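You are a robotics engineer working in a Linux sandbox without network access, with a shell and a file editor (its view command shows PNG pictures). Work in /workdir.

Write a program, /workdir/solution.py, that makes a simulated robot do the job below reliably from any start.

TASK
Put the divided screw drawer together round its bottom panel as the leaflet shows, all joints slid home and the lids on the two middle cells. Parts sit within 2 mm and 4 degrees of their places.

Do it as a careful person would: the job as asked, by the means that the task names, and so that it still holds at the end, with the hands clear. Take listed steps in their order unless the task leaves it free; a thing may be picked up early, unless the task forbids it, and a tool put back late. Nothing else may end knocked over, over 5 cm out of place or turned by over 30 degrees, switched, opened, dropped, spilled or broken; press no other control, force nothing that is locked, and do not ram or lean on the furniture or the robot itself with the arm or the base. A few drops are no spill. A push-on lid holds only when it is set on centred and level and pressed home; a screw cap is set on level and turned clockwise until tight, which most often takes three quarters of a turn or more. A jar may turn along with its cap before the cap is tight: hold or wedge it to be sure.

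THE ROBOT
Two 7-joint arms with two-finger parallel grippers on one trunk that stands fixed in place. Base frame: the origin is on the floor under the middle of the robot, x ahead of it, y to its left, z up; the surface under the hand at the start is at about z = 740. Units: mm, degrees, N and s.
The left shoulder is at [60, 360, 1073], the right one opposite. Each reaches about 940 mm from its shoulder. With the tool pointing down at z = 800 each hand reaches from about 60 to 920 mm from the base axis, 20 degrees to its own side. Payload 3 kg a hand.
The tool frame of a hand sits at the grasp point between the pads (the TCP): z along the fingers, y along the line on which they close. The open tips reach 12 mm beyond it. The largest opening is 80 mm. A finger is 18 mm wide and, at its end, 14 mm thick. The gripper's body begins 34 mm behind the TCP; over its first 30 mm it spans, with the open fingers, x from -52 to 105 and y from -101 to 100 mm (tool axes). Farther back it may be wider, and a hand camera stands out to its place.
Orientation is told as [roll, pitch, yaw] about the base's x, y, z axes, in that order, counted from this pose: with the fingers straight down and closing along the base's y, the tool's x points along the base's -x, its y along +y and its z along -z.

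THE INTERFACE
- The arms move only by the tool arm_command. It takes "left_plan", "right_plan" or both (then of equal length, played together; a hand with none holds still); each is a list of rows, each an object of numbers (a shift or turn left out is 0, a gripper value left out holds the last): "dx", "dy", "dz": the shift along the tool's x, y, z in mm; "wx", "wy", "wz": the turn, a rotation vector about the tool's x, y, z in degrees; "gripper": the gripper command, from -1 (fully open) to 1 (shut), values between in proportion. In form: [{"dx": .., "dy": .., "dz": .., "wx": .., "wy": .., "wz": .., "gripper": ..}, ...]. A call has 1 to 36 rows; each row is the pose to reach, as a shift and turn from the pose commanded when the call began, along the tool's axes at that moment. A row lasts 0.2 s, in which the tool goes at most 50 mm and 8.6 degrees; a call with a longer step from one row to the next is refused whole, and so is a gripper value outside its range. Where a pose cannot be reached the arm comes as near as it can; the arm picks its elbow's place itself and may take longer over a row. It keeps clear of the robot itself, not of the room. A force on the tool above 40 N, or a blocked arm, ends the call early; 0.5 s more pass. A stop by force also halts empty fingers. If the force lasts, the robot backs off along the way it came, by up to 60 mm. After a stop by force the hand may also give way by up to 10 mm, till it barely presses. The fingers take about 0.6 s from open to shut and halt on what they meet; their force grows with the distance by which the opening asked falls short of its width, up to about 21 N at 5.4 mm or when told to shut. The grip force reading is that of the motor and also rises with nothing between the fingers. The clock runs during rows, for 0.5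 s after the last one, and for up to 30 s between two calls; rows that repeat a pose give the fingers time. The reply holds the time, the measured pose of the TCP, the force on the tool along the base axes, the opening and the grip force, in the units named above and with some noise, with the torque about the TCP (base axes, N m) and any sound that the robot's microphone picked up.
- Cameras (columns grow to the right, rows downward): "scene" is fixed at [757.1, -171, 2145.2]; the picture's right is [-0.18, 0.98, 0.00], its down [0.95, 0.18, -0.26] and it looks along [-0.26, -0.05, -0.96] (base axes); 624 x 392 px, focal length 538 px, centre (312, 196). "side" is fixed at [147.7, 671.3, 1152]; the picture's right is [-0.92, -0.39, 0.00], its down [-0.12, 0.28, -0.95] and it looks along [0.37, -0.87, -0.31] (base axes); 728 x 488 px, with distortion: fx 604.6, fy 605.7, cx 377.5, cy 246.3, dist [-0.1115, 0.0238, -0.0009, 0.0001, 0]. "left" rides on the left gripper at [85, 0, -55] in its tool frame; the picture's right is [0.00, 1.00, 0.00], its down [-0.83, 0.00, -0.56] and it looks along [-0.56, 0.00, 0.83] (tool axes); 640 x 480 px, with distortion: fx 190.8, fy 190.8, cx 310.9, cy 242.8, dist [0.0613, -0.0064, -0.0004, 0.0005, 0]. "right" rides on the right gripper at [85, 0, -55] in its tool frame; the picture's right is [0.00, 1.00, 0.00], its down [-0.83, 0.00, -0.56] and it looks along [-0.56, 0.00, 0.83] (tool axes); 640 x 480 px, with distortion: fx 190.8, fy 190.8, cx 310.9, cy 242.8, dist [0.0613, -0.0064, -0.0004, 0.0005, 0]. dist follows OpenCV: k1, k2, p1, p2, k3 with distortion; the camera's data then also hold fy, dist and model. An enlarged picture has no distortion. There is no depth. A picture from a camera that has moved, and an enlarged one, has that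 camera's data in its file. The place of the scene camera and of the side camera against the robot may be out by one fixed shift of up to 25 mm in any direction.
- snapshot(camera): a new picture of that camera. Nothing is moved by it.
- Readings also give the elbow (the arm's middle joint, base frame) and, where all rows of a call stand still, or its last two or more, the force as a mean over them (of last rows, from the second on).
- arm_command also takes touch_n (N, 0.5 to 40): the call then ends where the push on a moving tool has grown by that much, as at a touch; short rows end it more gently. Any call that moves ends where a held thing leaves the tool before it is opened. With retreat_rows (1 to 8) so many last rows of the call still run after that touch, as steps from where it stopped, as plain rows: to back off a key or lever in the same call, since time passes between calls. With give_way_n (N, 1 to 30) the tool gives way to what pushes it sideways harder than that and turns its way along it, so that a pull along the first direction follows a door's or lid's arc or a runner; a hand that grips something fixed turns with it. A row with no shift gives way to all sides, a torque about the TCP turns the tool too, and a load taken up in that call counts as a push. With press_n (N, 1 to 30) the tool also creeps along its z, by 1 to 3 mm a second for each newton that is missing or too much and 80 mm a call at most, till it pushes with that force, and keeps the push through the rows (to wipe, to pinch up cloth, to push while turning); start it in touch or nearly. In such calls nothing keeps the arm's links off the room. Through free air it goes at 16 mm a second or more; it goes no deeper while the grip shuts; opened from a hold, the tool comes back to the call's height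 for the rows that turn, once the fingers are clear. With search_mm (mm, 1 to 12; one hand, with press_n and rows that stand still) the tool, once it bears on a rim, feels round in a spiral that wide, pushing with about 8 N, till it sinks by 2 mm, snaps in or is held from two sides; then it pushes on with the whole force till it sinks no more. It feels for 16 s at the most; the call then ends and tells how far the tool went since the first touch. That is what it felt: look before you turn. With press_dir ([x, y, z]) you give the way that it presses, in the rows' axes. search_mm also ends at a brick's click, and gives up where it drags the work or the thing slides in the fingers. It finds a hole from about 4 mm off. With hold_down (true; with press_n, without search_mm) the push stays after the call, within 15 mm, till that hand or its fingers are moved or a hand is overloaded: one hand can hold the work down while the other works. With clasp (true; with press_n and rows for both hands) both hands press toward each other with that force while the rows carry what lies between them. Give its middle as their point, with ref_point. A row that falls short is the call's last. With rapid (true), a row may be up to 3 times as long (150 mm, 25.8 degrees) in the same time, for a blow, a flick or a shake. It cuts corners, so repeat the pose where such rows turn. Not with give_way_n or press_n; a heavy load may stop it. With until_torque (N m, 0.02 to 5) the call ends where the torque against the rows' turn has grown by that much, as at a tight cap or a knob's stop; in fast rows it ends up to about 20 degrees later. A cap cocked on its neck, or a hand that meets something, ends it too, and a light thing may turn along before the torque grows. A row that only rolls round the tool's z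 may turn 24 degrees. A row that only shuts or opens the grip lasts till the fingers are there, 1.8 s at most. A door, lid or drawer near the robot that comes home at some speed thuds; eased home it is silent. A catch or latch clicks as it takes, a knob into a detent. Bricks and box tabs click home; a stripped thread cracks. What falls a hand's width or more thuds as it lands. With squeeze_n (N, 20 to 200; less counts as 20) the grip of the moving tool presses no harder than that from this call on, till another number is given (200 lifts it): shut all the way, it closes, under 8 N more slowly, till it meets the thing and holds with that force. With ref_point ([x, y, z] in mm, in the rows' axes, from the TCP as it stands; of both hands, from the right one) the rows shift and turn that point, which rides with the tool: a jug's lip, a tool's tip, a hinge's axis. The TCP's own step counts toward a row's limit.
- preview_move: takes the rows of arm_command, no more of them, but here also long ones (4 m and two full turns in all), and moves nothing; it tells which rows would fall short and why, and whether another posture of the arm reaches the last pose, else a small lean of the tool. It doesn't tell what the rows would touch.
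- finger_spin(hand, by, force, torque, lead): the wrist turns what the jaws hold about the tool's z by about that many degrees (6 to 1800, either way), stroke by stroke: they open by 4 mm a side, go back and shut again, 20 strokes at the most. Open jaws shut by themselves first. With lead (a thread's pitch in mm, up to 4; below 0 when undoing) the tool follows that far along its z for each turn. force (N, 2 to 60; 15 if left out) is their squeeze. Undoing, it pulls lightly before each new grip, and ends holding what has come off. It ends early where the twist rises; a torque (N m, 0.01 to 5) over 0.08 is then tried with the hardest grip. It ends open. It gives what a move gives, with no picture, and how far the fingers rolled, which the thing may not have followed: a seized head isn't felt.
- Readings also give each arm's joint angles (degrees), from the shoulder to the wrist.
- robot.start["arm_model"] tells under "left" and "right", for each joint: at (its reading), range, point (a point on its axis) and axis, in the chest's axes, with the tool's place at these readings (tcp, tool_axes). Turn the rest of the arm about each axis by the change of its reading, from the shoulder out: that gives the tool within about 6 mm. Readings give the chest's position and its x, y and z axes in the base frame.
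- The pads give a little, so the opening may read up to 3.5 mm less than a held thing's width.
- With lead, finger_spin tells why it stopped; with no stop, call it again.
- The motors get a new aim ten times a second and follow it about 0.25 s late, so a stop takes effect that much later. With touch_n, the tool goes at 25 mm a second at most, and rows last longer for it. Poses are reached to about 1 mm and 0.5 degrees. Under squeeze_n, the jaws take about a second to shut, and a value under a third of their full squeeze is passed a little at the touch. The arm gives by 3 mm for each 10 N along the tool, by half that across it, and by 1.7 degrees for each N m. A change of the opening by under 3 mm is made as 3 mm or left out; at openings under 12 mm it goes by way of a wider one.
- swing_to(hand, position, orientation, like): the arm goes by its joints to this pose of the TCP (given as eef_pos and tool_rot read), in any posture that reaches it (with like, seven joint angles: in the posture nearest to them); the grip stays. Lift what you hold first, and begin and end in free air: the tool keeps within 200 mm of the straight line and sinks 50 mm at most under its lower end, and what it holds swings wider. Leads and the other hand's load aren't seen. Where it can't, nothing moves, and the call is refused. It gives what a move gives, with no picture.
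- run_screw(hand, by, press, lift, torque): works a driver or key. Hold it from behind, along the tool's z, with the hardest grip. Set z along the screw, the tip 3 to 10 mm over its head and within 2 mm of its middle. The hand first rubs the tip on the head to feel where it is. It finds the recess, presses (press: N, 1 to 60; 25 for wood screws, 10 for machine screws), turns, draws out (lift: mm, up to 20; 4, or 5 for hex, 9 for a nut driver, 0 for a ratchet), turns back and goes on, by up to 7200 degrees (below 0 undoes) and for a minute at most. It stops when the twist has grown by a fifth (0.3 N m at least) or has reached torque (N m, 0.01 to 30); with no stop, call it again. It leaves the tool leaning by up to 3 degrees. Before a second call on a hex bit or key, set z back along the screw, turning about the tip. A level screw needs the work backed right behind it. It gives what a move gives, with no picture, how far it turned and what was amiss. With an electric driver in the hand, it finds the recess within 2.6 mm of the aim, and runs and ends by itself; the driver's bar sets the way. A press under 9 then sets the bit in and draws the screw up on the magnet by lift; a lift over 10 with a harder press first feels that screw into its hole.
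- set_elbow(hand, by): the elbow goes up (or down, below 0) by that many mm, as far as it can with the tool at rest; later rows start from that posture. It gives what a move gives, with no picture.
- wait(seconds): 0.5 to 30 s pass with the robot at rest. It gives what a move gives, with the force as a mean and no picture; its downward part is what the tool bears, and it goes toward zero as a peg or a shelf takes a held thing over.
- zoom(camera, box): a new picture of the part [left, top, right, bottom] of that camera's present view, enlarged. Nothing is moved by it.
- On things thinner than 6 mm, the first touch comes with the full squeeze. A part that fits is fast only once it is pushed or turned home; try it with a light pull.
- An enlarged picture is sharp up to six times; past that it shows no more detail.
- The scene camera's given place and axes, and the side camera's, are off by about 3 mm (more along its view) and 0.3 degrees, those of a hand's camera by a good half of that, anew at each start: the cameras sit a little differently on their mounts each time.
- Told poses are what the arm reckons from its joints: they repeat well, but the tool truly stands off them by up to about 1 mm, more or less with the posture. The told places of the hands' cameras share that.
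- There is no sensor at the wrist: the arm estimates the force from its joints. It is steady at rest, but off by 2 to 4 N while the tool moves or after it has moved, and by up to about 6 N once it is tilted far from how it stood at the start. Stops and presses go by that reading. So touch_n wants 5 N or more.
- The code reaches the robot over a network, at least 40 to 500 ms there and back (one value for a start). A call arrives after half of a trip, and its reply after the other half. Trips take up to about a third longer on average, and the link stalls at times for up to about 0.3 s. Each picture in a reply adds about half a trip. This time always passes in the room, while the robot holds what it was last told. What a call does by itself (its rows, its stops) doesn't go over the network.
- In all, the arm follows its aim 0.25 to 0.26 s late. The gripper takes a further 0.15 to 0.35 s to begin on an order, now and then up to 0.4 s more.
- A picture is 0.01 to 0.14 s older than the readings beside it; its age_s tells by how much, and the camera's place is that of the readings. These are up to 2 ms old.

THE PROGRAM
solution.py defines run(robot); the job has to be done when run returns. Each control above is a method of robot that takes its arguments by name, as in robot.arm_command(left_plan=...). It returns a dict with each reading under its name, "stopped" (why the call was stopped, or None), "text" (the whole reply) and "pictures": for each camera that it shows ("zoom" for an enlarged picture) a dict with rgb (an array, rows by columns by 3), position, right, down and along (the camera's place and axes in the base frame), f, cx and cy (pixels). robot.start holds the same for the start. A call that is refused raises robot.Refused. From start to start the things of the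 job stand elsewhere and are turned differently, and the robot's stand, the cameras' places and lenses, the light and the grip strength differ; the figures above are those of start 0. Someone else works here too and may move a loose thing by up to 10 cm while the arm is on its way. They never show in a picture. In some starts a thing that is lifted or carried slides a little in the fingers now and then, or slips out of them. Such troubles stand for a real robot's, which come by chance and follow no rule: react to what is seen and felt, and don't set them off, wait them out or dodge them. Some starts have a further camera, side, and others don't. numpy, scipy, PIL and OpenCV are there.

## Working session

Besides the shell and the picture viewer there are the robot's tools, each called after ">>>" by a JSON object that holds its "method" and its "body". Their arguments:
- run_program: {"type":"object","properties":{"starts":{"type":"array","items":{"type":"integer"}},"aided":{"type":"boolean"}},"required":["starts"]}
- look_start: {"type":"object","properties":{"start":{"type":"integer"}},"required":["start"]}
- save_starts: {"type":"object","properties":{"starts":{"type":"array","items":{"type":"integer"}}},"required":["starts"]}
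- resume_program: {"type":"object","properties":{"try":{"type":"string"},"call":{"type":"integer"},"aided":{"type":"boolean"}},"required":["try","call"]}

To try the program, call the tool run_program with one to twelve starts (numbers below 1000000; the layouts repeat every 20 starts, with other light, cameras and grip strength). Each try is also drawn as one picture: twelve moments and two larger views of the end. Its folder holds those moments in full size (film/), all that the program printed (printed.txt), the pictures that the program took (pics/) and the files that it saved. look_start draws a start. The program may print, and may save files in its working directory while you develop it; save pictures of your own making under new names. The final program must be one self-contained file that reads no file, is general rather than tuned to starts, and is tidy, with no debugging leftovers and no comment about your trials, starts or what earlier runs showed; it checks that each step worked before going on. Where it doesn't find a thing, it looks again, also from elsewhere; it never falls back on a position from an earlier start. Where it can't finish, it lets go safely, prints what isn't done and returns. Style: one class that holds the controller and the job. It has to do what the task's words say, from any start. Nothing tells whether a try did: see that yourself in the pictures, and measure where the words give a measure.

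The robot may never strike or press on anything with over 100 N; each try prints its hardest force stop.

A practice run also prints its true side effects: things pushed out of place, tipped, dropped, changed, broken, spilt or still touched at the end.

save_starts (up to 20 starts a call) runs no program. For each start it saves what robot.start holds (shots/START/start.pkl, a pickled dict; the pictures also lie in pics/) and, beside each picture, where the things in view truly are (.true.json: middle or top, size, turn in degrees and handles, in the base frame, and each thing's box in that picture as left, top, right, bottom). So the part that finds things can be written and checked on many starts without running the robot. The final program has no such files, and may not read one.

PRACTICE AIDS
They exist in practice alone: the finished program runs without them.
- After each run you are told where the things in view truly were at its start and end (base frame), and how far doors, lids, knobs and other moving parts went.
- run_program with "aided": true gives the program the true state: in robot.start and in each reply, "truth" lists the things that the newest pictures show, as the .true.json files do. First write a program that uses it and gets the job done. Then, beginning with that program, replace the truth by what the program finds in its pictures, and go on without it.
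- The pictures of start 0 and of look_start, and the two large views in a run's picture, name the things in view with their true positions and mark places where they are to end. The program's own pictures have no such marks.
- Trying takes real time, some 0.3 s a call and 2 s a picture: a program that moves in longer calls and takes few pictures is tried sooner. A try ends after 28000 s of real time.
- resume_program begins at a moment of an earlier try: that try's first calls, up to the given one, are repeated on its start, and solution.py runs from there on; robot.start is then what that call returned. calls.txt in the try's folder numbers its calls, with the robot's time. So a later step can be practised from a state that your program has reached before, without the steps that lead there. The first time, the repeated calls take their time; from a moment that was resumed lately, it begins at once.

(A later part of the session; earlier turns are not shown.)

```bash
cd /workdir/dev && sed -n 1,340p src/d_job.py
```

```text
class Trouble(Exception):
    """A step did not go as planned."""


class Unseen(Trouble):
    """The pictures do not show the part in the fingers."""


class DrawerJob:
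    CRUISE = 915.0
    SCATTER = np.array([0.45, 0.45, 0.45, 0.2, 0.2, 0.2])

    def __init__(self, robot):
        self.robot = robot
        self.tool, self.gap, self.force = {}, {}, {}
        self.held = None
        self.read(robot.start)
        self.aim = dict(self.tool)
        self.doubt = {h: np.diag(self.SCATTER ** 2) for h in SHOULDER}
        self.lens = {h: self.view_of(h, robot.start["pictures"][h], np.eye(4)) for h in SHOULDER}
        self.mount = {h: np.eye(4) for h in SHOULDER}
        self.ground = np.full(MAP_SHAPE, TABLE, np.float32)
        self.calibrated = set()
        self.mat = None
        self.racks = [rack(kind) for kind in RACKS]
        self.built = {"panel": thing("panel", pose(z=TABLE + 3))}
        self.things = [self.built["panel"], *sum(self.racks, [])] + [thing("lid", pose(z=TABLE + 12.5)) for _ in range(2)]

    def log(self, *words):
        pass

    # ------------------------------------------------------------ moving

    def read(self, reply):
        for h in SHOULDER:
            roll, pitch, yaw = reply[h + "_tool_rot"]
            self.tool[h] = pose(*reply[h + "_eef_pos"], yaw, pitch, roll) @ DOWN
            self.gap[h] = reply[h + "_finger_gap"]
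            self.force[h] = np.array(reply[h + "_contact_force"])
        if self.held:
            self.held.part.T = self.tool[self.held.hand] @ self.held.grip

    def load(self, hand):
        return np.linalg.norm(self.force[hand])

    def rows(self, hand, poses, opening=None):
        back = inv(self.aim[hand])
        rows = [dict(zip(("dx", "dy", "dz", "wx", "wy", "wz"), map(float, to_step(back @ T)))) for T in poses]
        if opening is not None:
            rows[0]["gripper"] = float(np.clip(1 - opening / 40, -1, 1))
        return {hand + "_plan": rows}

    def follow(self, hand, planned, doubt):
        """Keeps track of the commanded pose, from which all rows count but which no reading tells."""
        carry = adjoint(inv(planned) @ self.aim[hand])
        spread = carry @ self.doubt[hand] @ carry.T + np.diag((doubt * self.SCATTER) ** 2)
        scatter = self.SCATTER * max(self.load(hand) - 4, 1)
        gain = spread @ inv(spread + np.diag(scatter ** 2))
        miss = to_step(inv(planned) @ self.tool[hand])
        self.aim[hand], self.doubt[hand] = planned @ to_pose(gain @ miss), spread - gain @ spread
        self.log("miss", miss)

    def play(self, hand, poses, opening=None, **options):
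        """Runs the tool through the poses and tells whether a touch ended that early."""
        for first in range(0, len(poses), 36):
            part, start = poses[first:first + 36], self.aim[hand]
            reply = self.robot.arm_command(**self.rows(hand, part, opening), **options)
            self.read(reply)
            stop, end = reply["stopped"] or "", part[-1].copy()
            touched = "on the row's line" in stop
            if touched:
                way = unit((end - start)[:3, 3])
                end[:3, 3] = start[:3, 3] + way * (way @ (self.tool[hand] - start)[:3, 3])
            if touched or "press_n" in options:
                self.follow(hand, end, np.array([1, 1, 2 if touched else 8, 0.3, 0.3, 0.3]))
            elif stop or (np.linalg.norm((end - self.tool[hand])[:3, 3]) > 9 and self.load(hand) < 10):
                stop = stop or "the arm does not reach that far"
                self.aim[hand] = self.tool[hand]
                self.follow(hand, self.tool[hand], 3)
            else:
                self.follow(hand, end, 0.1)
            if self.held and self.held.hand == hand and opening is None and self.gap[hand] < 2:
                self.held = None
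                raise Trouble("the part slipped out of the fingers")
            if stop and "touch_n" not in options:
                raise Trouble(stop)
            if stop:
                return True
        return False

    def move(self, hand, target, opening=None, shift=35.0, **options):
        return self.play(hand, straight(hand, self.aim[hand], target, shift, 7.5), opening, **options)

    def shift(self, hand, by, pace, **options):
        return self.move(hand, pose(*by) @ self.aim[hand], shift=pace, **options)

    def grip(self, hand, opening):
        self.play(hand, [self.aim[hand]] * 2, opening)

    def rise(self, hand, z, opening=None):
        if self.aim[hand][2, 3] < z - 1:
            self.move(hand, raised(self.aim[hand], z - self.aim[hand][2, 3]), opening, 20.0)

    def travel(self, hand, target, opening=None):
        """Goes up, over and down to the target, with the other hand out of the way."""
        self.park(OTHER[hand])
        self.rise(hand, self.CRUISE)
        self.move(hand, raised(target, max(self.CRUISE - target[2, 3], 0)), opening)
        if target[2, 3] < self.CRUISE:
            self.move(hand, target, shift=20.0)

    def reaches(self, hand, tools):
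        """Whether the arm can visit these poses one after the other."""
        self.park(OTHER[hand])
        poses = [self.aim[hand]]
        for T in tools:
            over = raised(T, max(self.CRUISE - T[2, 3], 0))
            poses += straight(hand, poses[-1], over, 150.0, 30.0) + [T, over]
        return not self.robot.preview_move(**self.rows(hand, poses[1:37])).get(hand + " hand would fall short")

    def park(self, hand):
        if np.linalg.norm((self.aim[hand] - PARK[hand])[:3, 3]) > 20:
            self.rise(hand, 980.0)
            self.move(hand, PARK[hand], shift=45.0)

    # ------------------------------------------------------------ looking

    def view_of(self, hand, picture, mount):
        view = make_view(picture, hand, self.tool[hand], self.gap[hand])
        view.camera = view.told @ mount
        return view

    def look(self, hand, points=None):
        """A picture from the hand's camera, enlarged to the points if any are given."""
        if points is None:
            return self.view_of(hand, self.robot.snapshot(camera=hand)["pictures"][hand], self.mount[hand])
        lens = self.lens[hand]
        size = np.array(lens.image.shape[1::-1], float)
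        uv = np.clip(project(lens, apply(lens.tool @ inv(self.tool[hand]), points)), 0, size * (1, 0.85))
        span = size * np.clip((1.06 * np.ptp(uv, axis=0) + 12) / size, 1 / 6, 1).max()
        corner = np.clip((uv.min(0) + uv.max(0) - span) / 2, 0, size - span)
        reply = self.robot.zoom(camera=hand, box=[float(v) for v in (*corner, *(corner + span))])
        return self.view_of(hand, reply["pictures"]["zoom"], self.mount[hand])

    def others(self, *things):
        return without(self.things, things)

    def near(self, part):
        """The things that reach high enough and close enough to hide some of the part."""
        low = bottom_of(part)
        return [t for t in self.others(part) if t.T[2, 3] + t.shape.half[2] > low + 3
                and np.linalg.norm((t.T - part.T)[:2, 3]) < 200]

    def refit(self, views, things, least=0.5, **options):
        """Moves the things, as one, to where the pictures show them, if they do."""
        result = fit(views, things, self.others(*things), **options)
        self.log("fit", [t.kind for t in things], result)
        if result.support >= least:
            for t in things:
                t.T = result.motion @ t.T
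        return result.support >= least

    def survey(self):
        """Looks over the whole mat, and again from elsewhere if need be, until everything is accounted for."""
        views = []
        for spots in SURVEYS:
            for hand, x, y, z, yaw in spots:
                self.travel(hand, pose(x, y, z, yaw) @ DOWN)
                views.append(self.look(hand))
            missing = self.recognise(views)
            if not missing:
                self.ground = ground_of(views, self.things, self.mat)
                return
        raise Trouble("not found: " + ", ".join(t.kind for t in missing))

    def recognise(self, views):
        """Confirms or finds the drawer, the stands with their boards and the loose parts; gives what is missing."""
        plans = cache(lambda z: plan_view(views, z))
        self.mat = mat_of(plans(TABLE))
        groups = [list(self.built.values())] + self.racks
        groups += [[t] for t in self.others(*sum(groups, []), self.held and self.held.part)]
        moved = [group for group in groups if not self.refit(views, group, 0.62, window=(5, 5, 0, 0, 0, 3))]
        for group in moved:
            home = inv(levelled(group[0].T, 0))
            for t in group:
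                t.T = home @ t.T
        return [group[0] for group in moved if not self.search(views, plans, group)]

    def search(self, views, plans, group):
        """Searches the mat for a group of things that stands at the origin, and moves it to where it is found."""
        lead, others = group[0], self.others(*group)
        period = SYMMETRY.get(lead.kind, 360) if len(group) == 1 else 360
        allowed = self.mat & (height_map(self.ground, others, 0) <= TABLE + 6)
        results = []
        for score, T in scan(plans, group, allowed, np.arange(0, period, 9 if lead.kind == "lid" else 3), 4):
            result = fit(views, [thing(t.kind, T @ t.T) for t in group], others, window=(5, 5, 0, 0, 0, 4))
            results.append((result.support * min(result.seen / 80, 1) + 0.3 * score, result.motion @ T))
        merit, T = max(results, key=lambda result: result[0], default=(0, None))
        self.log("search", lead.kind, [round(float(r[0]), 2) for r in results], T)
        if merit > 0.95:
            for t in group:
                t.T = T @ t.T
        return merit > 0.95

    def look_round(self, point):
        """Four close pictures of what lies round a point, with the known things there measured anew."""
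        hand = min(SHOULDER, key=lambda hand: abs(np.linalg.norm(point[:2] - SHOULDER[hand]) - 500))
        x, y = within_reach(hand, point, 45)
        views = []
        for turn in (-135, -45, 45, 135):
            yaw = bearing(hand, pose(x, y)) + WRIST_MIDDLE[hand] + turn
            self.travel(hand, pose(x, y, 1000, yaw) @ pose(-45) @ DOWN, 80)
            views.append(self.look(hand, apply(pose(*point[:2], 0, yaw), border((-170, -170), (170, 170), TABLE + 20, 340))))
        return views

    def calibrate(self, hand):
        """Finds how the hand's camera truly sits, from pictures of the panel at several turns of the wrist."""
        panel = self.built["panel"]
        x, y = within_reach(hand, panel.T[:2, 3])
        middle = bearing(hand, pose(x, y))
        views = []
        for turn, aside, z in ((-80, 0, 930), (0, -110, 960), (0, 110, 960), (80, 0, 930), (0, 0, self.CRUISE)):
            self.travel(hand, pose(x, y, z, middle) @ pose(0, aside, 0, turn) @ DOWN, 80)
            views.append(self.look(hand, apply(panel.T, 1.05 * panel.shape.corners)))
        measured = thing("panel", panel.T)
        support = fit_together(views, [measured], self.others(panel), [(10, 10, 0, 0, 0, 5)], [0] * 5, (2.5,) * 3 + (0.3,) * 3, 8)
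        self.log("mount", hand, support, to_step(inv(views[0].told) @ views[0].camera))
        if support[0] < 0.6:
            raise Trouble("the panel is not where it was")
        self.mount[hand], panel.T = inv(views[0].told) @ views[0].camera, measured.T
        self.calibrated.add(hand)

    def look_at_drawer(self, hand, turn):
        """Measures each built part in two pictures from above, and gives its ends' errors against its place."""
        parts, views = list(self.built.values()), []
        middle = pose(*self.frame()[:2, 3], 960, yaw_of(self.frame()))
        middle = min((middle @ pose(yaw=k) for k in range(0, 360, 90)),
                     key=lambda T: abs(wrist_turn(hand, T @ DOWN) - turn))
        for x, y in ((5, -55), (85, 55)):
            tool = middle @ pose(x, y) @ DOWN
            tool[:2, 3] = within_reach(hand, tool[:2, 3])
            self.travel(hand, tool, 80)
            views.append(self.look(hand, np.concatenate([apply(t.T, 1.04 * t.shape.corners[1::2]) for t in parts])))
        self.refit(views, parts, window=(3, 3, 0, 0, 0, 1.5))
        open_edges = ["right side" not in self.built, "back" not in self.built]
        sigmas = [np.multiply((1, 1, 0, 0, 0, 0.5), open_edges + [open_edges[1]] * 4)]
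        sigmas += [(0.8, 0.8, 0, 0, 0, 0.5)] * (len(parts) - 2) + [(1, 1, 1, 0, 0.5, 0.5)]
        supports = fit_together(views, parts, self.others(*parts), sigmas, (0, 1), (0.7, 0.7, 1, 0.15, 0.15, 0.15), 4)
        errors = {}
        for (name, t), support in list(zip(self.built.items(), supports))[1:]:
            if support > 0.7 or self.refit(views, [t], 0.6, sigma=(2, 2, 5, 3, 3, 1), window=(2, 2, 7, 0, 2, 0)):
                errors[name] = end_errors(t, self.frame() @ PLACES[name])
                t.T = levelled(t.T, TABLE + 3 + PLACES[name][2, 3])
            self.log("   ", name, support, errors[name].ravel() if name in errors else "unseen")
        return errors

    def frame(self):
        """The drawer's frame: the panel's, or the middle of the walls once they hide its edges."""
        if "back" not in self.built:
            return self.built["panel"].T
        panel = self.built["panel"].T
        steps = [to_step(inv(panel) @ self.built[name].T @ inv(PLACES[name])) for name in WALLS]
        return levelled(panel @ to_pose(np.mean(steps, 0)), TABLE + 3)

    # ------------------------------------------------------------ picking up

    def choose_carry(self, parts, place):
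        """The most comfortable way, if there is one, to take one of the parts to the place."""
        options = [option for part in parts
                   for option in carries(part, place, height_map(self.ground, self.others(part)))]
        options.sort(key=lambda option: option.cost)
        return next((option for option in options[:10] if self.reaches(option.hand, option.tools)), None)

    def pick(self, carry):
        hand, part, grip = carry.hand, carry.part, carry.grip
        opening = THICKNESS[part.kind] + 16
        over = raised(part.T @ inv(grip), 125)
        if part.kind != "lid":
            over = over @ pose(part.shape.half[0] - 112 + grip[0, 3])
            over[:2, 3] = within_reach(hand, over[:2, 3], 0)
        self.travel(hand, over, opening)
        view = self.look(hand, apply(part.T, part.shape.corners[1::2] + np.sign(part.shape.corners[1::2]) * (6, 6, 0)))
        if not self.refit([view], [part], window=(5, 5, 0, 0, 0, 2.5)):
            raise Trouble("the part is not where it was")
        self.move(hand, raised(part.T @ inv(grip), 45), shift=25.0)
        if self.move(hand, part.T @ inv(grip), shift=5.0, touch_n=12):
            raise Trouble("the fingers met something on their way down")
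        self.grip(hand, 0)
        if abs(self.gap[hand] - THICKNESS[part.kind] + 0.5) > 3:
            raise Trouble("the fingers did not close on the part")
        self.hold(carry)
        self.racks = [without(group, [part]) for group in self.racks]
        self.shift(hand, (0, 0, 24), 6.0)

    def hold(self, carry):
        """Notes how the part sits in the fingers, which have centred it and, if it is a board, squared it."""
        hand, part, grip = carry.hand, carry.part, carry.grip
        off = to_step(inv(self.tool[hand]) @ part.T @ inv(grip))
        off[[1] if part.kind == "lid" else [1, 3, 5]] = 0
        self.held = Record(hand=hand, part=part, grip=to_pose(off) @ grip, turn=carry.turn, meant=grip, merit=1.0)

    def close_look(self):
        """Measures how the part sits in the fingers; the pictures also show what lies below it. A fit that is
        worse than the last one means that the part has slid, and it is then searched for more widely."""
        held = self.held
        hand, part, tool = held.hand, held.part, self.tool[held.hand]
        if part.kind == "lid":
            spans, sigma = [((45, -36, 20), (-20, 36, 10))], (3, 1, 3, 0, 3, 3)
        else:
            spans, sigma = [((99, 0, -6), (40, 0, -6)), ((60, 0, -6), (-90, 0, -6))], (3, 0.7, 3, 0, 2, 0.4)
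        views = [self.look(hand, apply(tool, span)) for span in spans]
        options = dict(kind=part.kind, others=self.near(part), frame=tool, top_only=False)
        result = fit_from([part.T], views, sigma=sigma, **options)
        self.log("fit", result)
        if result.merit < held.merit - 0.06:
            starts = [tool @ pose(x, 0, z, 0, pitch) @ held.grip
                      for x, z, pitch in product((0, -5, 5), (1, -4, 6, 11), (0, -6, 6))]
            wider = fit_from(starts, views, sigma=np.multiply(sigma, (3, 1.5, 3, 1, 3, 1)),
                             window=(3, 1.5, 3, 0, 3, 0), **options)
            self.log("wider", wider)
            result = wider if wider.merit > result.merit + 0.03 else result
        if result.support < 0.5:
            raise Unseen("the part in the fingers is not seen")
        part.T, held.grip, held.merit = result.T, inv(tool) @ result.T, result.merit
        self.log("in hand", to_step(held.grip @ inv(held.meant)))
        return views

    # ------------------------------------------------------------ fitting

    def misfit(self, place):
        """Where the held part's two lower corners are, seen from where they should be."""
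        return end_errors(self.held.part, place)

    def height(self, place):
        """How far above its place the held part is where the fingers have it."""
        return self.tool[self.held.hand][2, 3] - apply(place @ inv(self.held.grip), (0, 0, 0))[2]

    def align(self, place, slack, along=3.0):
```

```bash
cd /workdir/dev && sed -n 341,690p src/d_job.py; cat harness.py; cat build.sh; cat ed.py
```

```text
        """Brings the held part to the place. The arm ends each approach a little off, so it approaches anew
        until the readings are good: first in turn, then in position. Along the part the slack is wider."""
        hand, length = self.held.hand, 2 * self.held.part.shape.half[0]
        nudge = np.zeros(4)

        def goal(away):
            x, y, z, yaw = nudge + away
            return place @ pose(x, y, z, yaw) @ inv(self.held.grip)

        self.move(hand, goal(np.zeros(4)), shift=4.0)
        for attempt in range(12):
            a, b = self.misfit(place)
            if abs(b[1] - a[1]) < slack * (1 + attempt / 8):
                break
            nudge[3] -= np.degrees((b[1] - a[1]) / length) / (attempt + 3)
            self.play(hand, [goal(np.array([0, 0, 0, (-1) ** attempt * (1.2 + 0.17 * attempt)]))] * 2
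                      + [goal(np.zeros(4))])
        for attempt in range(16):
            off = self.misfit(place).mean(0)
            if np.hypot(off[0] / along, off[1]) < 0.6 * slack * (1 + attempt / 8):
                break
            nudge[:2] -= off[:2] / (attempt + 3)
            away = goal(np.zeros(4))
            away[:2, 3] += (2.3 + 0.13 * attempt) * (-1) ** np.array([attempt, attempt // 2])
            self.play(hand, [away] * 2 + [goal(np.zeros(4))])
        self.log("aligned", self.misfit(place).ravel())

    def sight(self, step, rough=False):
        """Measures the held part and the drawer below it, and gives the part's place in its joints."""
        views = self.close_look()
        if step.kind == "lid":
            views = [self.look(self.held.hand, apply(self.frame(), list(product((-85, 85), (-60, 60), (55,)))))]
        parts = list(self.built.values())
        heights = [t.T[2, 3] for t in parts]
        if not self.refit(views, parts, sigma=(2, 2, 0.5, 0, 0, 1), window=(3, 3, 0, 0, 0, 1.5) if rough else (0,) * 6):
            raise Trouble("the drawer is not where it was")
        for name in () if rough else sorted({name for name, _, _ in step.joints}):
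            self.refit(views, [self.built[name]], sigma=(0.15, 0.15, 0, 0, 0, 0.07))
        for t, z in zip(parts, heights):
            t.T = levelled(t.T, z)
        target, strain = joint_target(step, self.built)
        self.log("target", target, "strain", strain)
        return target

    def insert(self, step):
        """Starts the held part into its joints and slides it home, trying a little aside each time that it jams."""
        hand, (first, last) = self.held.hand, ENTRY[step.kind]
        turned = pose(yaw=self.held.turn)
        self.travel(hand, raised(joint_target(step, self.built)[0] @ turned, first + 22) @ inv(self.held.grip))
        target = self.sight(step, rough=True)
        aside = 0.0
        for x, y, yaw in TRIES[step.kind]:
            self.move(hand, raised(target @ turned, first + 4) @ inv(self.held.grip), shift=10.0)
            target = self.sight(step)
            start = target @ pose(*BIAS.get(step.name, (0, 0))) @ pose(x + aside, y, 0, yaw) @ turned
            self.align(raised(start, first + 2.5), *SLACK[step.kind])
            if (step.kind in ("front", "lid") or self.enter(start, last)) and self.slide_home(step, target @ turned):
                return
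            if step.kind in ("short", "long"):
                aside = 0.6 * aside - 0.45 * turned[0, 0] * np.clip(np.diff(self.misfit(start)[:, 2])[0] / 2, -1, 1)
            self.shift(hand, (0, 0, first + 4 - self.misfit(start)[:, 2].min()), 4.0)
        raise Trouble("it does not go into its joints")

    def enter(self, place, last):
        """Lowers the part a little way into its joints, and tells whether both ends went along."""
        self.shift(self.held.hand, (0, 0, last - 6.5 - self.misfit(place)[:, 2].mean()), 1.5, touch_n=14)
        self.close_look()
        self.log("ENTRY", self.misfit(place).ravel() - (0, 0, last, 0, 0, last))
        return self.misfit(place)[:, 2].max() < last - 3.4

    def slide_home(self, step, place):
        """Lowers the started part and tells whether it stands. A wall's foot has to pass the edge of the panel."""
        hand = self.held.hand
        outward = -place[:3, 1]
        for attempt in range(4):
            if step.name in WALLS:
                self.shift(hand, (0, 0, 9 - self.misfit(place)[:, 2].min()), 5.0, touch_n=14)
                inward = self.misfit(self.built["panel"].T @ step.place)[:, 1].max()
                self.log("inward", inward)
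                if inward > 0.1 - 0.7 * attempt and self.height(place) < 14:
                    self.shift(hand, outward * (1.0 if attempt else inward + 0.5), 1.0)
            elif attempt:
                self.shift(hand, (0, 0, 3), 2.0)
            self.shift(hand, (0, 0, -5 - self.height(place)), 2.5, touch_n=10 + 2 * attempt)
            if step.name in WALLS or (step.kind != "lid" and self.height(place) > 1.8):
                self.close_look()
            self.log("DOWN", self.misfit(place).ravel(), self.height(place))
            if self.height(place) < 1.8:
                return True
            if step.kind == "lid" or np.ptp(self.misfit(place)[:, 2]) > 6:
                break
        return False

    def draw_up(self, place):
        """Slides the standing wall in the fingers to the place."""
        hand = self.held.hand
        self.shift(hand, (0, 0, 1.2 + (self.tool[hand] - self.aim[hand])[2, 3]), 2.0)
        for _ in range(3):
            off = place[:3, :2] @ self.misfit(place).mean(0)[:2]
            if np.abs(off).max() < 0.55:
                break
            self.shift(hand, -off, 1.0)
        self.shift(hand, (0, 0, -1.2), 2.0)
        self.log("DRAWN", self.misfit(place).ravel())

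    def let_go(self):
        hand, part = self.held.hand, self.held.part
        self.held = None
        self.grip(hand, THICKNESS[part.kind] + 10)
        self.shift(hand, (0, 0, 40), 10.0)

    def put_down(self, spot):
        """Stands the held part on the mat."""
        hand, part = self.held.hand, self.held.part
        self.travel(hand, raised(spot, 25) @ inv(self.held.grip))
        with suppress(Unseen):
            self.close_look()
        self.move(hand, raised(spot, 20) @ inv(self.held.grip), shift=5.0, touch_n=8)
        self.shift(hand, (0, 0, -35), 3.0, touch_n=7)
        self.let_go()
        part.T = levelled(part.T, spot[2, 3])

    def free_spots(self, part, place, taken):
        """Spots off what is taken, from which the part can later be carried to its place."""
        heights = height_map(taken, self.others(part), 0)
        return (spot for spot in free_spots(part, heights, self.mat) if carries(thing(part.kind, spot), place, heights))

    def set_aside(self, part, place, taken):
        for spot in self.free_spots(part, place, taken):
            carry = self.choose_carry([part], spot)
            if carry:
                self.pick(carry)
                return self.put_down(spot @ pose(yaw=carry.turn))
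        raise Trouble(f"no hand can move the {part.kind}")

    def unload(self):
        """Stands what is in the fingers, if anything, on the mat and well away from the drawer."""
        if self.held:
            hand, part, back = self.held.hand, self.held.part, inv(self.held.grip)
            self.rise(hand, self.CRUISE)
            for spot in self.free_spots(part, self.frame() @ place_of(part.kind), self.workplace(70)):
                tool = spot @ back
                if abs(wrist_turn(hand, tool)) < 150 and REACH[0] < stretch(hand, tool) < REACH[1]:
                    return self.put_down(spot)
            raise Trouble(f"there is no room for the {part.kind}")

    # ------------------------------------------------------------ making room

    def workplace(self, margin):
        """The ground, with the finished drawer and a margin round it."""
        return np.maximum(self.ground, height_map(np.zeros_like(self.ground), drawer_at(self.frame()), margin))

    def make_room(self):
        """Pushes the panel to where there is room for the walls and the hands reach, and clears away what hinders."""
        panel, barred = self.built["panel"], set()
        lids = [t for t in self.things if t.kind == "lid"]
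        for attempt in range(20):
            fixed = self.others(panel, *lids)
            pushes = plan_pushes(panel.T, self.ground, self.mat, fixed, barred)
            self.log("PUSHES", None if pushes is None else [(p.hand, p.way, site_of(p.panels[-1]).round()) for p in pushes])
            if pushes is None or (attempt > 10 and len(pushes) > 2):
                self.clear_wall()
                continue
            site = pushes[-1].panels[-1] if pushes else panel.T
            taken = np.maximum(height_map(self.ground, drawer_at(site), 6), sweep(pushes))
            for lid in lids:
                if ((taken[footprint(apply(lid.T, lid.shape.corners))] > TABLE).any()
                        or not carries(lid, site @ place_of("lid"), height_map(taken, fixed, 0))):
                    self.unload()
                    self.set_aside(lid, site @ place_of("lid"), taken)
            if not pushes:
                panel.T = min((panel.T, panel.T @ pose(yaw=180)), key=lambda T: awkwardness(T, fixed, self.ground))
                return
            if self.held:
                self.unload()
            elif self.push(pushes[0]):
                barred = set()
            else:
                barred.add(pushes[0].way)
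        raise Trouble("the panel does not go where there is room")

    def clear_wall(self):
        """Takes the wall that is nearest to the panel out of its stand."""
        walls = [t for group in self.racks for t in group if t.kind in ("front", "back", "side")]
        if not walls:
            raise Trouble("there is no room round the panel")
        wall = min(walls, key=lambda t: np.linalg.norm((t.T - self.frame())[:2, 3]))
        self.unload()
        self.set_aside(wall, self.frame() @ place_of(wall.kind), self.workplace(110))

    def push(self, push):
        """Tells whether the fingers got down beside the panel to push it."""
        hand, panel = push.hand, self.built["panel"]
        if not self.reaches(hand, push.tools[[0, -1]]):
            return False
        self.travel(hand, raised(push.tools[0], 110), 80)
        self.find_panel(hand, (4, 4, 0, 0, 0, 2))
        tools = panel.T @ inv(push.panels[0]) @ push.tools
        self.move(hand, raised(tools[0], 100), shift=15.0)
        self.move(hand, tools[0], shift=5.0, touch_n=10)
        down = (self.tool[hand] - tools[0])[2, 3] < 2
        if down:
            self.play(hand, [T for a, b in zip(tools, tools[1:]) for T in straight(hand, a, b, 5.0, 5.0)], touch_n=15)
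            panel.T = levelled(self.tool[hand] @ inv(push.tools[1]) @ push.panels[1], TABLE + 3)
            back = self.aim[hand] @ inv(push.tools[1]) @ push.panels[1] @ inv(push.panels[0]) @ push.tools[0]
            self.move(hand, raised(back, 8), shift=3.0)
        self.rise(hand, self.CRUISE)
        self.log("PUSHED", panel.T)
        self.find_panel(hand, (12, 12, 0, 0, 0, 8))
        self.log("PUSHED", panel.T)
        return down

    def find_panel(self, hand, window):
        panel = self.built["panel"]
        if not self.refit([self.look(hand, apply(panel.T, 1.2 * panel.shape.corners))], [panel], 0.6, window=window):
            raise Trouble("the panel is not where it was")

    # ------------------------------------------------------------ the job

    def prepare(self):
        if self.mat is None:
            self.survey()
        for hand in sorted(set(SHOULDER) - self.calibrated):
            self.calibrate(hand)
        self.make_room()

    def fetch(self, step):
        place = joint_target(step, self.built)[0]
        if self.held and not self.reaches(self.held.hand, [place @ pose(yaw=self.held.turn) @ inv(self.held.grip)]):
            self.unload()
        if self.held:
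            return
        parts = [t for t in self.others(*self.built.values()) if t.kind == step.kind]
        carry = self.choose_carry(parts, place)
        if not carry:
            self.set_aside(parts[0], place, self.workplace(15))
            carry = self.choose_carry(parts, place)
        if not carry:
            raise Trouble("no hand reaches both the part and its place")
        self.pick(carry)

    def add(self, step):
        """Does one step of the leaflet and checks it."""
        self.log("=====", step.name)
        if self.held and self.held.part.kind != step.kind:
            self.unload()
        if len(self.built) == 1:
            self.prepare()
        self.fetch(step)
        held = self.held
        self.insert(step)
        if step.name in WALLS:
            owner = "panel" if step.name == "front" else "front"
            self.draw_up(self.built[owner].T @ inv(PLACES[owner]) @ step.place)
        self.let_go()
        held.part.T = levelled(held.part.T @ pose(yaw=-held.turn), TABLE + 3 + step.place[2, 3])
        self.built[step.name] = held.part
        if step.name in self.inspect(held.hand):
            del self.built[step.name]
            raise Trouble("it does not sit in its place")

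    def inspect(self, hand):
        """Presses down what stands proud, closes the dovetails once the short dividers are in, and names the parts
        that are still not in their places."""
        for attempt in range(4):
            errors = self.look_at_drawer(hand, 90 * (attempt % 2))
            faults = [name for name in list(self.built)[1:]
                      if name not in errors or errors[name][:, 2].max() > 2 or np.abs(errors[name]).max() > 5]
            if attempt == 3:
                break
            if faults and faults[0] in errors:
                self.press_down(faults[0], errors[faults[0]])
            elif not faults and "short divider 3" in self.built and attempt < 2 and gaping(errors) > 1.0:
                self.close_up()
            elif not faults:
                break
        return faults

    def touch(self, tools, opening, force):
        """Takes the first of the ways (from, to) that an arm can go, and goes it till the fingertips bear that force."""
        heights = height_map(self.ground, self.others(*self.built.values()))
        ways = [(hand, way) for hand, way in product(SHOULDER, tools)
                if above(heights, apply(way[0], hand_points(opening))) and abs(wrist_turn(hand, way[0])) < WRIST_RANGE - 6]
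        for hand, (start, end) in sorted(ways, key=lambda way: abs(stretch(way[0], way[1][0]) - 520)):
            if self.reaches(hand, [start, end]):
                self.travel(hand, raised(start, 50), opening)
                if not self.move(hand, start, shift=5.0, touch_n=10):
                    self.move(hand, end, shift=2.5, touch_n=force)
                    self.move(hand, raised(start, 5), shift=3.0)
                return self.rise(hand, self.CRUISE)

    def close_up(self):
        """Pushes low on the front or the back until the whole drawer slides, which takes up the dovetails' play."""
        self.log("NOTE close up")
        stances = [(self.built[name].T @ pose(0, -8, -1, 90), pose(pitch=-10) @ pose(-9, 0, 12, flip) @ DOWN)
                   for name in ("back", "front") for flip in (0, 180)]
        self.touch([[face @ pose(depth) @ stance for depth in (-8, 8)] for face, stance in stances], 80, 15)

    def press_down(self, name, ends):
        part = self.built[name]
        x, _, z = part.shape.half
        along = 0 if part.kind == "lid" else np.clip(np.ptp(ends[:, 2]), 0, 2) * 0.3 * x * np.sign(ends[1, 2] - ends[0, 2])
        self.log("NOTE press", name)
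        self.touch([[part.T @ pose(along, 0, z + 12 + height, turn) @ DOWN for height in (ends[:, 2].max() + 8, -6)]
                    for turn in (0, 180)], 0, 15)

    def recover(self):
        """Gets the hands up and finds out anew where everything is."""
        for hand in SHOULDER:
            holding = self.held and self.held.hand == hand
            self.rise(hand, self.CRUISE, None if holding else max(self.gap[hand], 24))
        self.survey()

    def persist(self, step):
        for attempt in range(6):
            try:
                if attempt:
                    self.recover()
                return self.add(step)
            except (Trouble, self.robot.Refused) as trouble:
                print(f"{step.name}: {trouble}")
                self.log("TROUBLE", trouble)
        raise Trouble("no more tries")

    def withdraw(self):
        """Stands a part that is still in the fingers on the mat, and takes both hands away."""
        with suppress(Trouble, self.robot.Refused):
            self.unload()
        for hand in SHOULDER:
            with suppress(Trouble, self.robot.Refused):
                self.park(hand)

    def work(self):
        try:
            for step in STEPS:
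                self.persist(step)
            faults = self.inspect(min(SHOULDER, key=lambda hand: stretch(hand, self.frame() @ DOWN)))
        except (Trouble, self.robot.Refused):
            faults = [step.name for step in STEPS if step.name not in self.built]
        self.withdraw()
        print("Not done: " + ", ".join(faults) if faults else "The drawer is put together.")


def run(robot):
    DrawerJob(robot).work()
import sys,pickle,time; sys.path.insert(0,'/workdir/dev')
from dbg import *
class Spy:
    def __init__(s,robot,job): s._r=robot; s._j=job; s.start=robot.start; s.Refused=robot.Refused; s.n=0
    def __getattr__(s,name):
        f=getattr(s._r,name)
        def call(**k):
            r=f(**k); s.n+=1; j=s._j
            if r.get('truth'): j.truth=r['truth']
            if 'left_eef_pos' in r:
                h='left' if 'left_plan' in k else 'right' if 'right_plan' in k else k.get('hand','right')
                j.out('   #%d %s %s t%.0f'%(s.n,name[:5],h[0],r['clock']),r[h+'_eef_pos'],r[h+'_tool_rot'],'F',r[h+'_contact_force'],'T',r[h+'_ft_torque'],'g',r[h+'_finger_gap'],{a:b for a,b in k.items() if 'plan' not in a and a!='hand'} or '',(r['stopped'] or '')[:100],r.get('heard',''),'' if r['text'].startswith(('clock','stopped')) else r['text'].split('clock')[0][:300])
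                j.last=r
            return r
        return call
class Dev(DrawerJob):
    def __init__(s,robot):
        s.f=open('log.txt','w'); s.truth=robot.start.get('truth'); s.nv=0
        if not all(h in robot.start.get('pictures',{}) for h in SHOULDER):
            robot.start['pictures']={h:robot.snapshot(camera=h)['pictures'][h] for h in SHOULDER}
        DrawerJob.__init__(s,Spy(robot,s))
    def out(s,*a): print(*a,file=s.f,flush=True)
    def log(s,*a):
        w=[]
        for x in a:
            if isinstance(x,Record) and hasattr(x,'support'): w.append('sup %.2f m%.2f n%d step %s'%(x.support,x.merit,x.seen,x.step))
            elif isinstance(x,np.ndarray) and x.shape==(4,4): w.append(fmt(x))
            elif isinstance(x,float): w.append('%.2f'%x)
            else: w.append(x)
        s.out(*w)
    def look(s,hand,points=None):
        v=DrawerJob.look(s,hand,points); n=s.robot.n
        d=dict(vars(v)); d['image']=None
        pickle.dump((d,[(t.kind,t.T) for t in s.things],s.truth,None if not s.held else (s.held.hand,s.held.part.kind,s.held.grip)),open('v%03d.pkl'%n,'wb'))
        s.out('   #%d view %s f%.0f'%(n,hand,v.f))
        return v

def restore(j,run,n,names):
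    """state of an earlier try at view n"""
    for k in [k for k in view_numbers(run) if k<=n]:
        d,things,tr,held=pickle.load(open(f'{run}/v{k:03d}.pkl','rb'))
        j.mount[d['hand']]=inv(d['told'])@d['camera']
    j.things=[thing(k,T) for k,T in things]; P=[t for t in j.things if t.kind=='panel'][0]; j.built={'panel':P}
    for st in STEPS[:names]:
        j.built[st.name]=min([t for t in j.things if t.kind==st.kind],key=lambda t:np.linalg.norm((t.T-P.T@st.place)[:3,3]))
#!/bin/bash
cat /workdir/dev/src/*.py > /workdir/dev/job.py
class Ed:
    def __init__(s,f): s.f='/workdir/dev/'+f; s.s=open(s.f).read()
    def sub(s,a,b):
        assert a in s.s,a; s.s=s.s.replace(a,b,1); s.w()
    def between(s,a,b,new):
        i=s.s.index(a); j=s.s.index(b,i) if b else len(s.s); s.s=s.s[:i]+new+s.s[j:]; s.w()
    def w(s): open(s.f,'w').write(s.s)
A,B,C,D=[Ed('src/'+n) for n in ('a_geometry.py','b_vision.py','c_plan.py','d_job.py')]
```

```bash
cd /workdir/dev && ./build.sh && cp job.py ../solution.py && cat key.sh fin.sh brief.sh && cat dbg.py && cat t21.py && cat t6.py
```

```text
#!/bin/bash
# key lines of a log
grep -E "^(=====|ENTRY|DOWN|DRAWN|TROUBLE|inward|NOTE|aligned)|strain" $1/log.txt | sed -E 's/target \([^)]*\) //; s/ +/ /g; s/-0\. /0 /g; s/ 0\. / 0 /g' | awk '/^=====/{printf "\n%s:",$0;next}{printf " %s;",$0}' | sed -E 's/===== //; s/(ENTRY|DOWN) [a-z 0-9]+\[/\1 [/g; s/strain 0.00;//g'; echo
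#!/bin/bash
# last measurement of the drawer
tac $1/log.txt | grep -m1 -B12 -E "^     ?panel" | tac | grep -E "^    " | sed -E 's/ +/ /g; s/short divider /s/; s/long divider /l/; s/ side//; s/\[ /[/; s/ \]/]/' | tr -d '\n'; echo
#!/bin/bash
# brief log: drop moves without stops
grep -vE "^   #[0-9]+ view" $1/log.txt | sed -E 's/ T \[[^]]*\]//; s/: the force on the tool changed.*/ TOUCH/; s/ sd \[.*//; s/ +/ /g; s/-0\. /0 /g; s/ 0\. / 0 /g' | cut -c1-190
import numpy as np, cv2, pickle, json, sys
sys.path.insert(0,'/workdir/dev')
import job as J
from job import *
KIND={'drawer bottom panel':'panel','walnut drawer front':'front','drawer back':'back','dovetailed drawer side':'side','short divider':'short','long divider':'long','walnut cell lid':'lid','four-slot stand':'stand4','five-slot stand':'stand5'}
def truth_things(tr):
    return [thing(KIND[t['name']],pose(*t['centre'],t['yaw'])) for t in tr if t['name'] in KIND]
def tool_of(r,h):
    a=r[h+'_tool_rot']; return pose(*r[h+'_eef_pos'],a[2],a[1],a[0])@DOWN
def start_views(s):
    st=pickle.load(open(f'/workdir/shots/{s}/start.pkl','rb'))
    return [make_view(st['pictures'][h],h,tool_of(st,h),80) for h in ('left','right')]
def overlay(view,things,others=(),k=2,top_only=True,gamma=.7,crop=None):
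    im=(255*(np.clip(view.image,0,255)/255)**gamma).astype(np.uint8)
    im=cv2.resize(im,None,fx=k,fy=k,interpolation=cv2.INTER_CUBIC)[...,::-1].copy()
    e=trace([view],things,others,2,top_only) if things else None
    if e is not None:
        w=e.width; t=(e.strength*np.exp(-.5*(e.offset/w[:,None])**2)).sum(1)
        for (u,v),g in zip((project(view,e.points)+.5)*k,t):
            cv2.circle(im,(int(u*16-8),int(v*16-8)),8,(255,255,0) if g>.08 else (0,0,255),-1,cv2.LINE_AA,4)
    return im
def sheet(ims,cols,out,w=None):
    if w: ims=[cv2.resize(i,(w,w*i.shape[0]//i.shape[1]),interpolation=cv2.INTER_AREA) for i in ims]
    H=max(i.shape[0] for i in ims); W=max(i.shape[1] for i in ims)
    S=np.zeros((H*((len(ims)+cols-1)//cols),W*cols,3),np.uint8)
    for n,i in enumerate(ims): S[n//cols*H:n//cols*H+i.shape[0],n%cols*W:n%cols*W+i.shape[1]]=i if i.ndim==3 else i[...,None]
    cv2.imwrite(out,S)
def fmt(T): return '(%.2f %.2f %.2f | y%.2f p%.2f r%.2f)'%(*T[:3,3],*Rotation.from_matrix(T[:3,:3]).as_euler('xyz',degrees=True)[::-1])
np.set_printoptions(precision=2,suppress=True,linewidth=200)
import glob
def load_view(run,n):
    from PIL import Image
    d,things,tr,held=pickle.load(open(f'{run}/v{n:03d}.pkl','rb'))
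    f=[f for f,m in pic_index(run) if np.allclose(m['position'],d['told'][:3,3],atol=1e-3) and abs(m['f']-d['f'])<1e-3 and abs(m['cy']-.5-d['centre'][1])<1e-3 and int(f.split('/')[-1].split('_')[0])>=n][0]
    v=Record(**d); v.image=cv2.GaussianBlur(np.asarray(Image.open(f).convert('RGB'),np.float32),(0,0),.8)
    v.things=[thing(k,T) for k,T in things]; v.truth=tr; v.held=held; v.n=n
    return v
def view_numbers(run): return sorted(int(f.split('/v')[-1][:-4]) for f in glob.glob(f'{run}/v*.pkl'))

import functools
@functools.lru_cache(None)
def pic_index(run): return [(f,json.load(open(f[:-3]+'json'))) for f in sorted(glob.glob(f'{run}/pics/*.png'),key=lambda f:int(f.split('/')[-1].split('_')[0]))]
from t20 import *
import time
for s in sys.argv[1:]:
  run='../runs/025_start'+s.split(':')[0]
  for i,(kind,ns,p) in enumerate(drops(run)):
    if ':' in s and i!=int(s.split(':')[1]): continue
    vs=[load_view(run,n) for n in ns]; th=vs[0].things
    prev=load_view(run,max(n for n in view_numbers(run) if n<ns[0]))
    part=[t for t in prev.things if t.kind==kind and not any(np.allclose(t.T,o.T) for o in th)][0]
    t0=time.time()
    for t in th:
        if np.linalg.norm(t.T[:2,3]-p[:2])<260:
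            r=fit(vs,[t],without(th,[t]),sigma=(5,5,0.5,2*(t.shape.half[1]<10),0,3),window=(4,3,0,0,0,0))
            if r.support>.6: t.T=r.motion@t.T
    res=find_fallen(vs,part,th); res.sort(key=lambda r:-r.seen*(r.support-.5))
    tr=[t for v in vs for t in v.truth if KIND.get(t['name'])==kind]
    t=min(tr,key=lambda t:np.linalg.norm(t['centre']-res[0].T[:3,3]))
    b=res[0]; oth=[r for r in res if np.linalg.norm((r.T-b.T)[:3,3])>3 or abs(r.T[2,2]-b.T[2,2])>.2]
    print(s,i,kind,'%.1fs'%(time.time()-t0),'sup %.2f n%d sunk %.2f'%(b.support,b.seen,sunk(thing(kind,b.T),th)),'err',(b.T[:3,3]-t['centre']).round(1),'tilt %.0f/%d'%(tilt_of(b.T),t['tilt']),'r%.0f'%Rotation.from_matrix(b.T[:3,:3]).as_euler('xyz',degrees=True)[0],'next',' '.join('%.2f/%d'%(r.support,r.seen) for r in oth[:2]))
from dbg import *
run=sys.argv[1]; ns=[int(a) for a in sys.argv[2:]]
ims=[]
for n in ns:
    v=load_view(run,n)
    ths=v.things
    near=[t for t in ths if np.linalg.norm(t.T[:2,3]-v.tool[:2,3])<200]
    if v.held:
        for t in near:
            if t.kind==v.held[1] and np.linalg.norm(t.T[:3,3]-(v.tool@v.held[2])[:3,3])<60: t.T=v.tool@v.held[2]
    im=overlay(v,[] if '-' in __import__('os').environ.get('O','') else near,k=1.5 if 0 else 2,top_only=False)
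    cv2.putText(im,str(n),(10,40),0,1.3,(0,255,255),2)
    ims.append(im)
sheet(ims,2,'/workdir/pics/a.png',900)
```

>>> {"method": "run_program", "body": {"starts": [52,54]}}

```text
start 52: the program ran to its end; ended at 1121 s after 761 calls; force stops 0; side effects: none; picture: runs/026_start52/film.png
truly, at the start (base frame, mm): drawer bottom panel middle [605.0, -177.0, 743.0], turned -43.0 degrees; walnut drawer front middle [488.0, -471.0, 784.0], turned -58.0 degrees; drawer back middle [537.0, -440.0, 784.0], turned 122.0 degrees; dovetailed drawer side middle [617.0, 133.0, 784.0], turned 83.0 degrees; long divider middle [389.0, -532.0, 771.0], turned -58.0 degrees; walnut cell lid middle [497.0, 13.0, 752.0], turned 80.0 degrees; dovetailed drawer side middle [674.0, 125.0, 784.0], turned 83.0 degrees; long divider middle [439.0, -501.0, 771.0], turned -58.0 degrees; walnut cell lid middle [366.0, -186.0, 752.0], turned -53.0 degrees; short divider middle [444.0, 155.0, 771.0], turned -97.0 degrees; short divider middle [502.0, 147.0, 771.0], turned -97.0 degrees; short divider middle [559.0, 140.0, 771.0], turned -97.0 degrees; five-slot stand middle [559.0, 140.0, 752.0], turned -97.0 degrees; screw drawer leaflet middle [860.0, -227.0, 873.0], turned -88.0 degrees; four-slot stand middle [463.0, -486.0, 752.0], turned -58.0 degrees
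truly, at the end (base frame, mm): drawer bottom panel middle [537.0, -105.0, 743.0], turned -43.0 degrees; walnut drawer front middle [479.0, -166.0, 776.0], turned -43.0 degrees; drawer back middle [594.0, -43.0, 776.0], turned 137.0 degrees; dovetailed drawer side middle [457.0, -30.0, 776.0], turned -133.0 degrees; long divider middle [519.0, -124.0, 769.0], turned 137.0 degrees; walnut cell lid middle [379.0, 20.0, 752.0], turned 79.0 degrees; dovetailed drawer side middle [617.0, -179.0, 776.0], turned 47.0 degrees; long divider middle [590.0, -263.0, 763.0], turned -1.0 degrees; walnut cell lid middle [366.0, -186.0, 752.0], turned -53.0 degrees; short divider middle [498.0, -69.0, 769.0], turned -133.0 degrees; short divider middle [537.0, -105.0, 769.0], turned -133.0 degrees; short divider middle [576.0, -141.0, 769.0], turned -133.0 degrees; hold-down arm middle [392.0, 648.0, 768.0], turned -90.0 degrees; hold-down arm middle [464.0, 648.0, 768.0], turned -90.0 degrees; four-slot stand middle [466.0, -484.0, 752.0], turned -58.0 degrees; clamp board middle [500.0, 655.0, 747.0], turned -90.0 degrees
long divider 1: it does not sit in its place
long divider 1: it does not go into its joints
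long divider 1: it does not go into its joints
long divider 1: the part slipped out of the fingers
long divider 1: not found: long
long divider 1: not found: long
Not done: long divider 1, long divider 2, lid 1, lid 2

start 54: the program ran to its end; ended at 924 s after 490 calls; force stops 0; side effects: none; picture: runs/026_start54/film.png
truly, at the start (base frame, mm): drawer bottom panel middle [567.0, -148.0, 743.0], turned 146.0 degrees; walnut drawer front middle [543.0, -432.0, 784.0], turned -104.0 degrees; drawer back middle [600.0, -447.0, 784.0], turned 76.0 degrees; dovetailed drawer side middle [594.0, 78.0, 784.0], turned 91.0 degrees; long divider middle [431.0, -404.0, 771.0], turned -104.0 degrees; walnut cell lid middle [382.0, -231.0, 752.0], turned 119.0 degrees; dovetailed drawer side middle [652.0, 79.0, 784.0], turned 91.0 degrees; long divider middle [487.0, -418.0, 771.0], turned -104.0 degrees; walnut cell lid middle [328.0, -351.0, 752.0], turned -81.0 degrees; short divider middle [421.0, 74.0, 771.0], turned -89.0 degrees; short divider middle [478.0, 75.0, 771.0], turned -89.0 degrees; short divider middle [536.0, 77.0, 771.0], turned -89.0 degrees; four-slot stand middle [515.0, -425.0, 752.0], turned -104.0 degrees; five-slot stand middle [536.0, 77.0, 752.0], turned -89.0 degrees; screw drawer leaflet middle [833.0, -168.0, 873.0], turned -89.0 degrees
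truly, at the end (base frame, mm): drawer bottom panel middle [567.0, -148.0, 743.0], turned 146.0 degrees; walnut drawer front middle [519.0, -219.0, 776.0], turned -34.0 degrees; drawer back middle [614.0, -78.0, 776.0], turned 146.0 degrees; dovetailed drawer side middle [476.0, -88.0, 776.0], turned -124.0 degrees; long divider middle [551.0, -171.0, 769.0], turned -34.0 degrees; walnut cell lid middle [544.0, -134.0, 797.0], turned 147.0 degrees; dovetailed drawer side middle [657.0, -210.0, 776.0], turned 56.0 degrees; long divider middle [582.0, -127.0, 769.0], turned -34.0 degrees; walnut cell lid middle [588.0, -164.0, 797.0], turned -34.0 degrees; short divider middle [522.0, -120.0, 769.0], turned -124.0 degrees; short divider middle [566.0, -149.0, 769.0], turned -124.0 degrees; short divider middle [610.0, -179.0, 769.0], turned -124.0 degrees; hold-down arm middle [464.0, 648.0, 768.0], turned -90.0 degrees; clamp board middle [500.0, 655.0, 747.0], turned -90.0 degrees; stop block middle [536.0, 685.0, 760.0], turned -90.0 degrees; four-slot stand middle [515.0, -425.0, 752.0], turned -104.0 degrees
lid 2: the fingers did not close on the part
The drawer is put together.
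```

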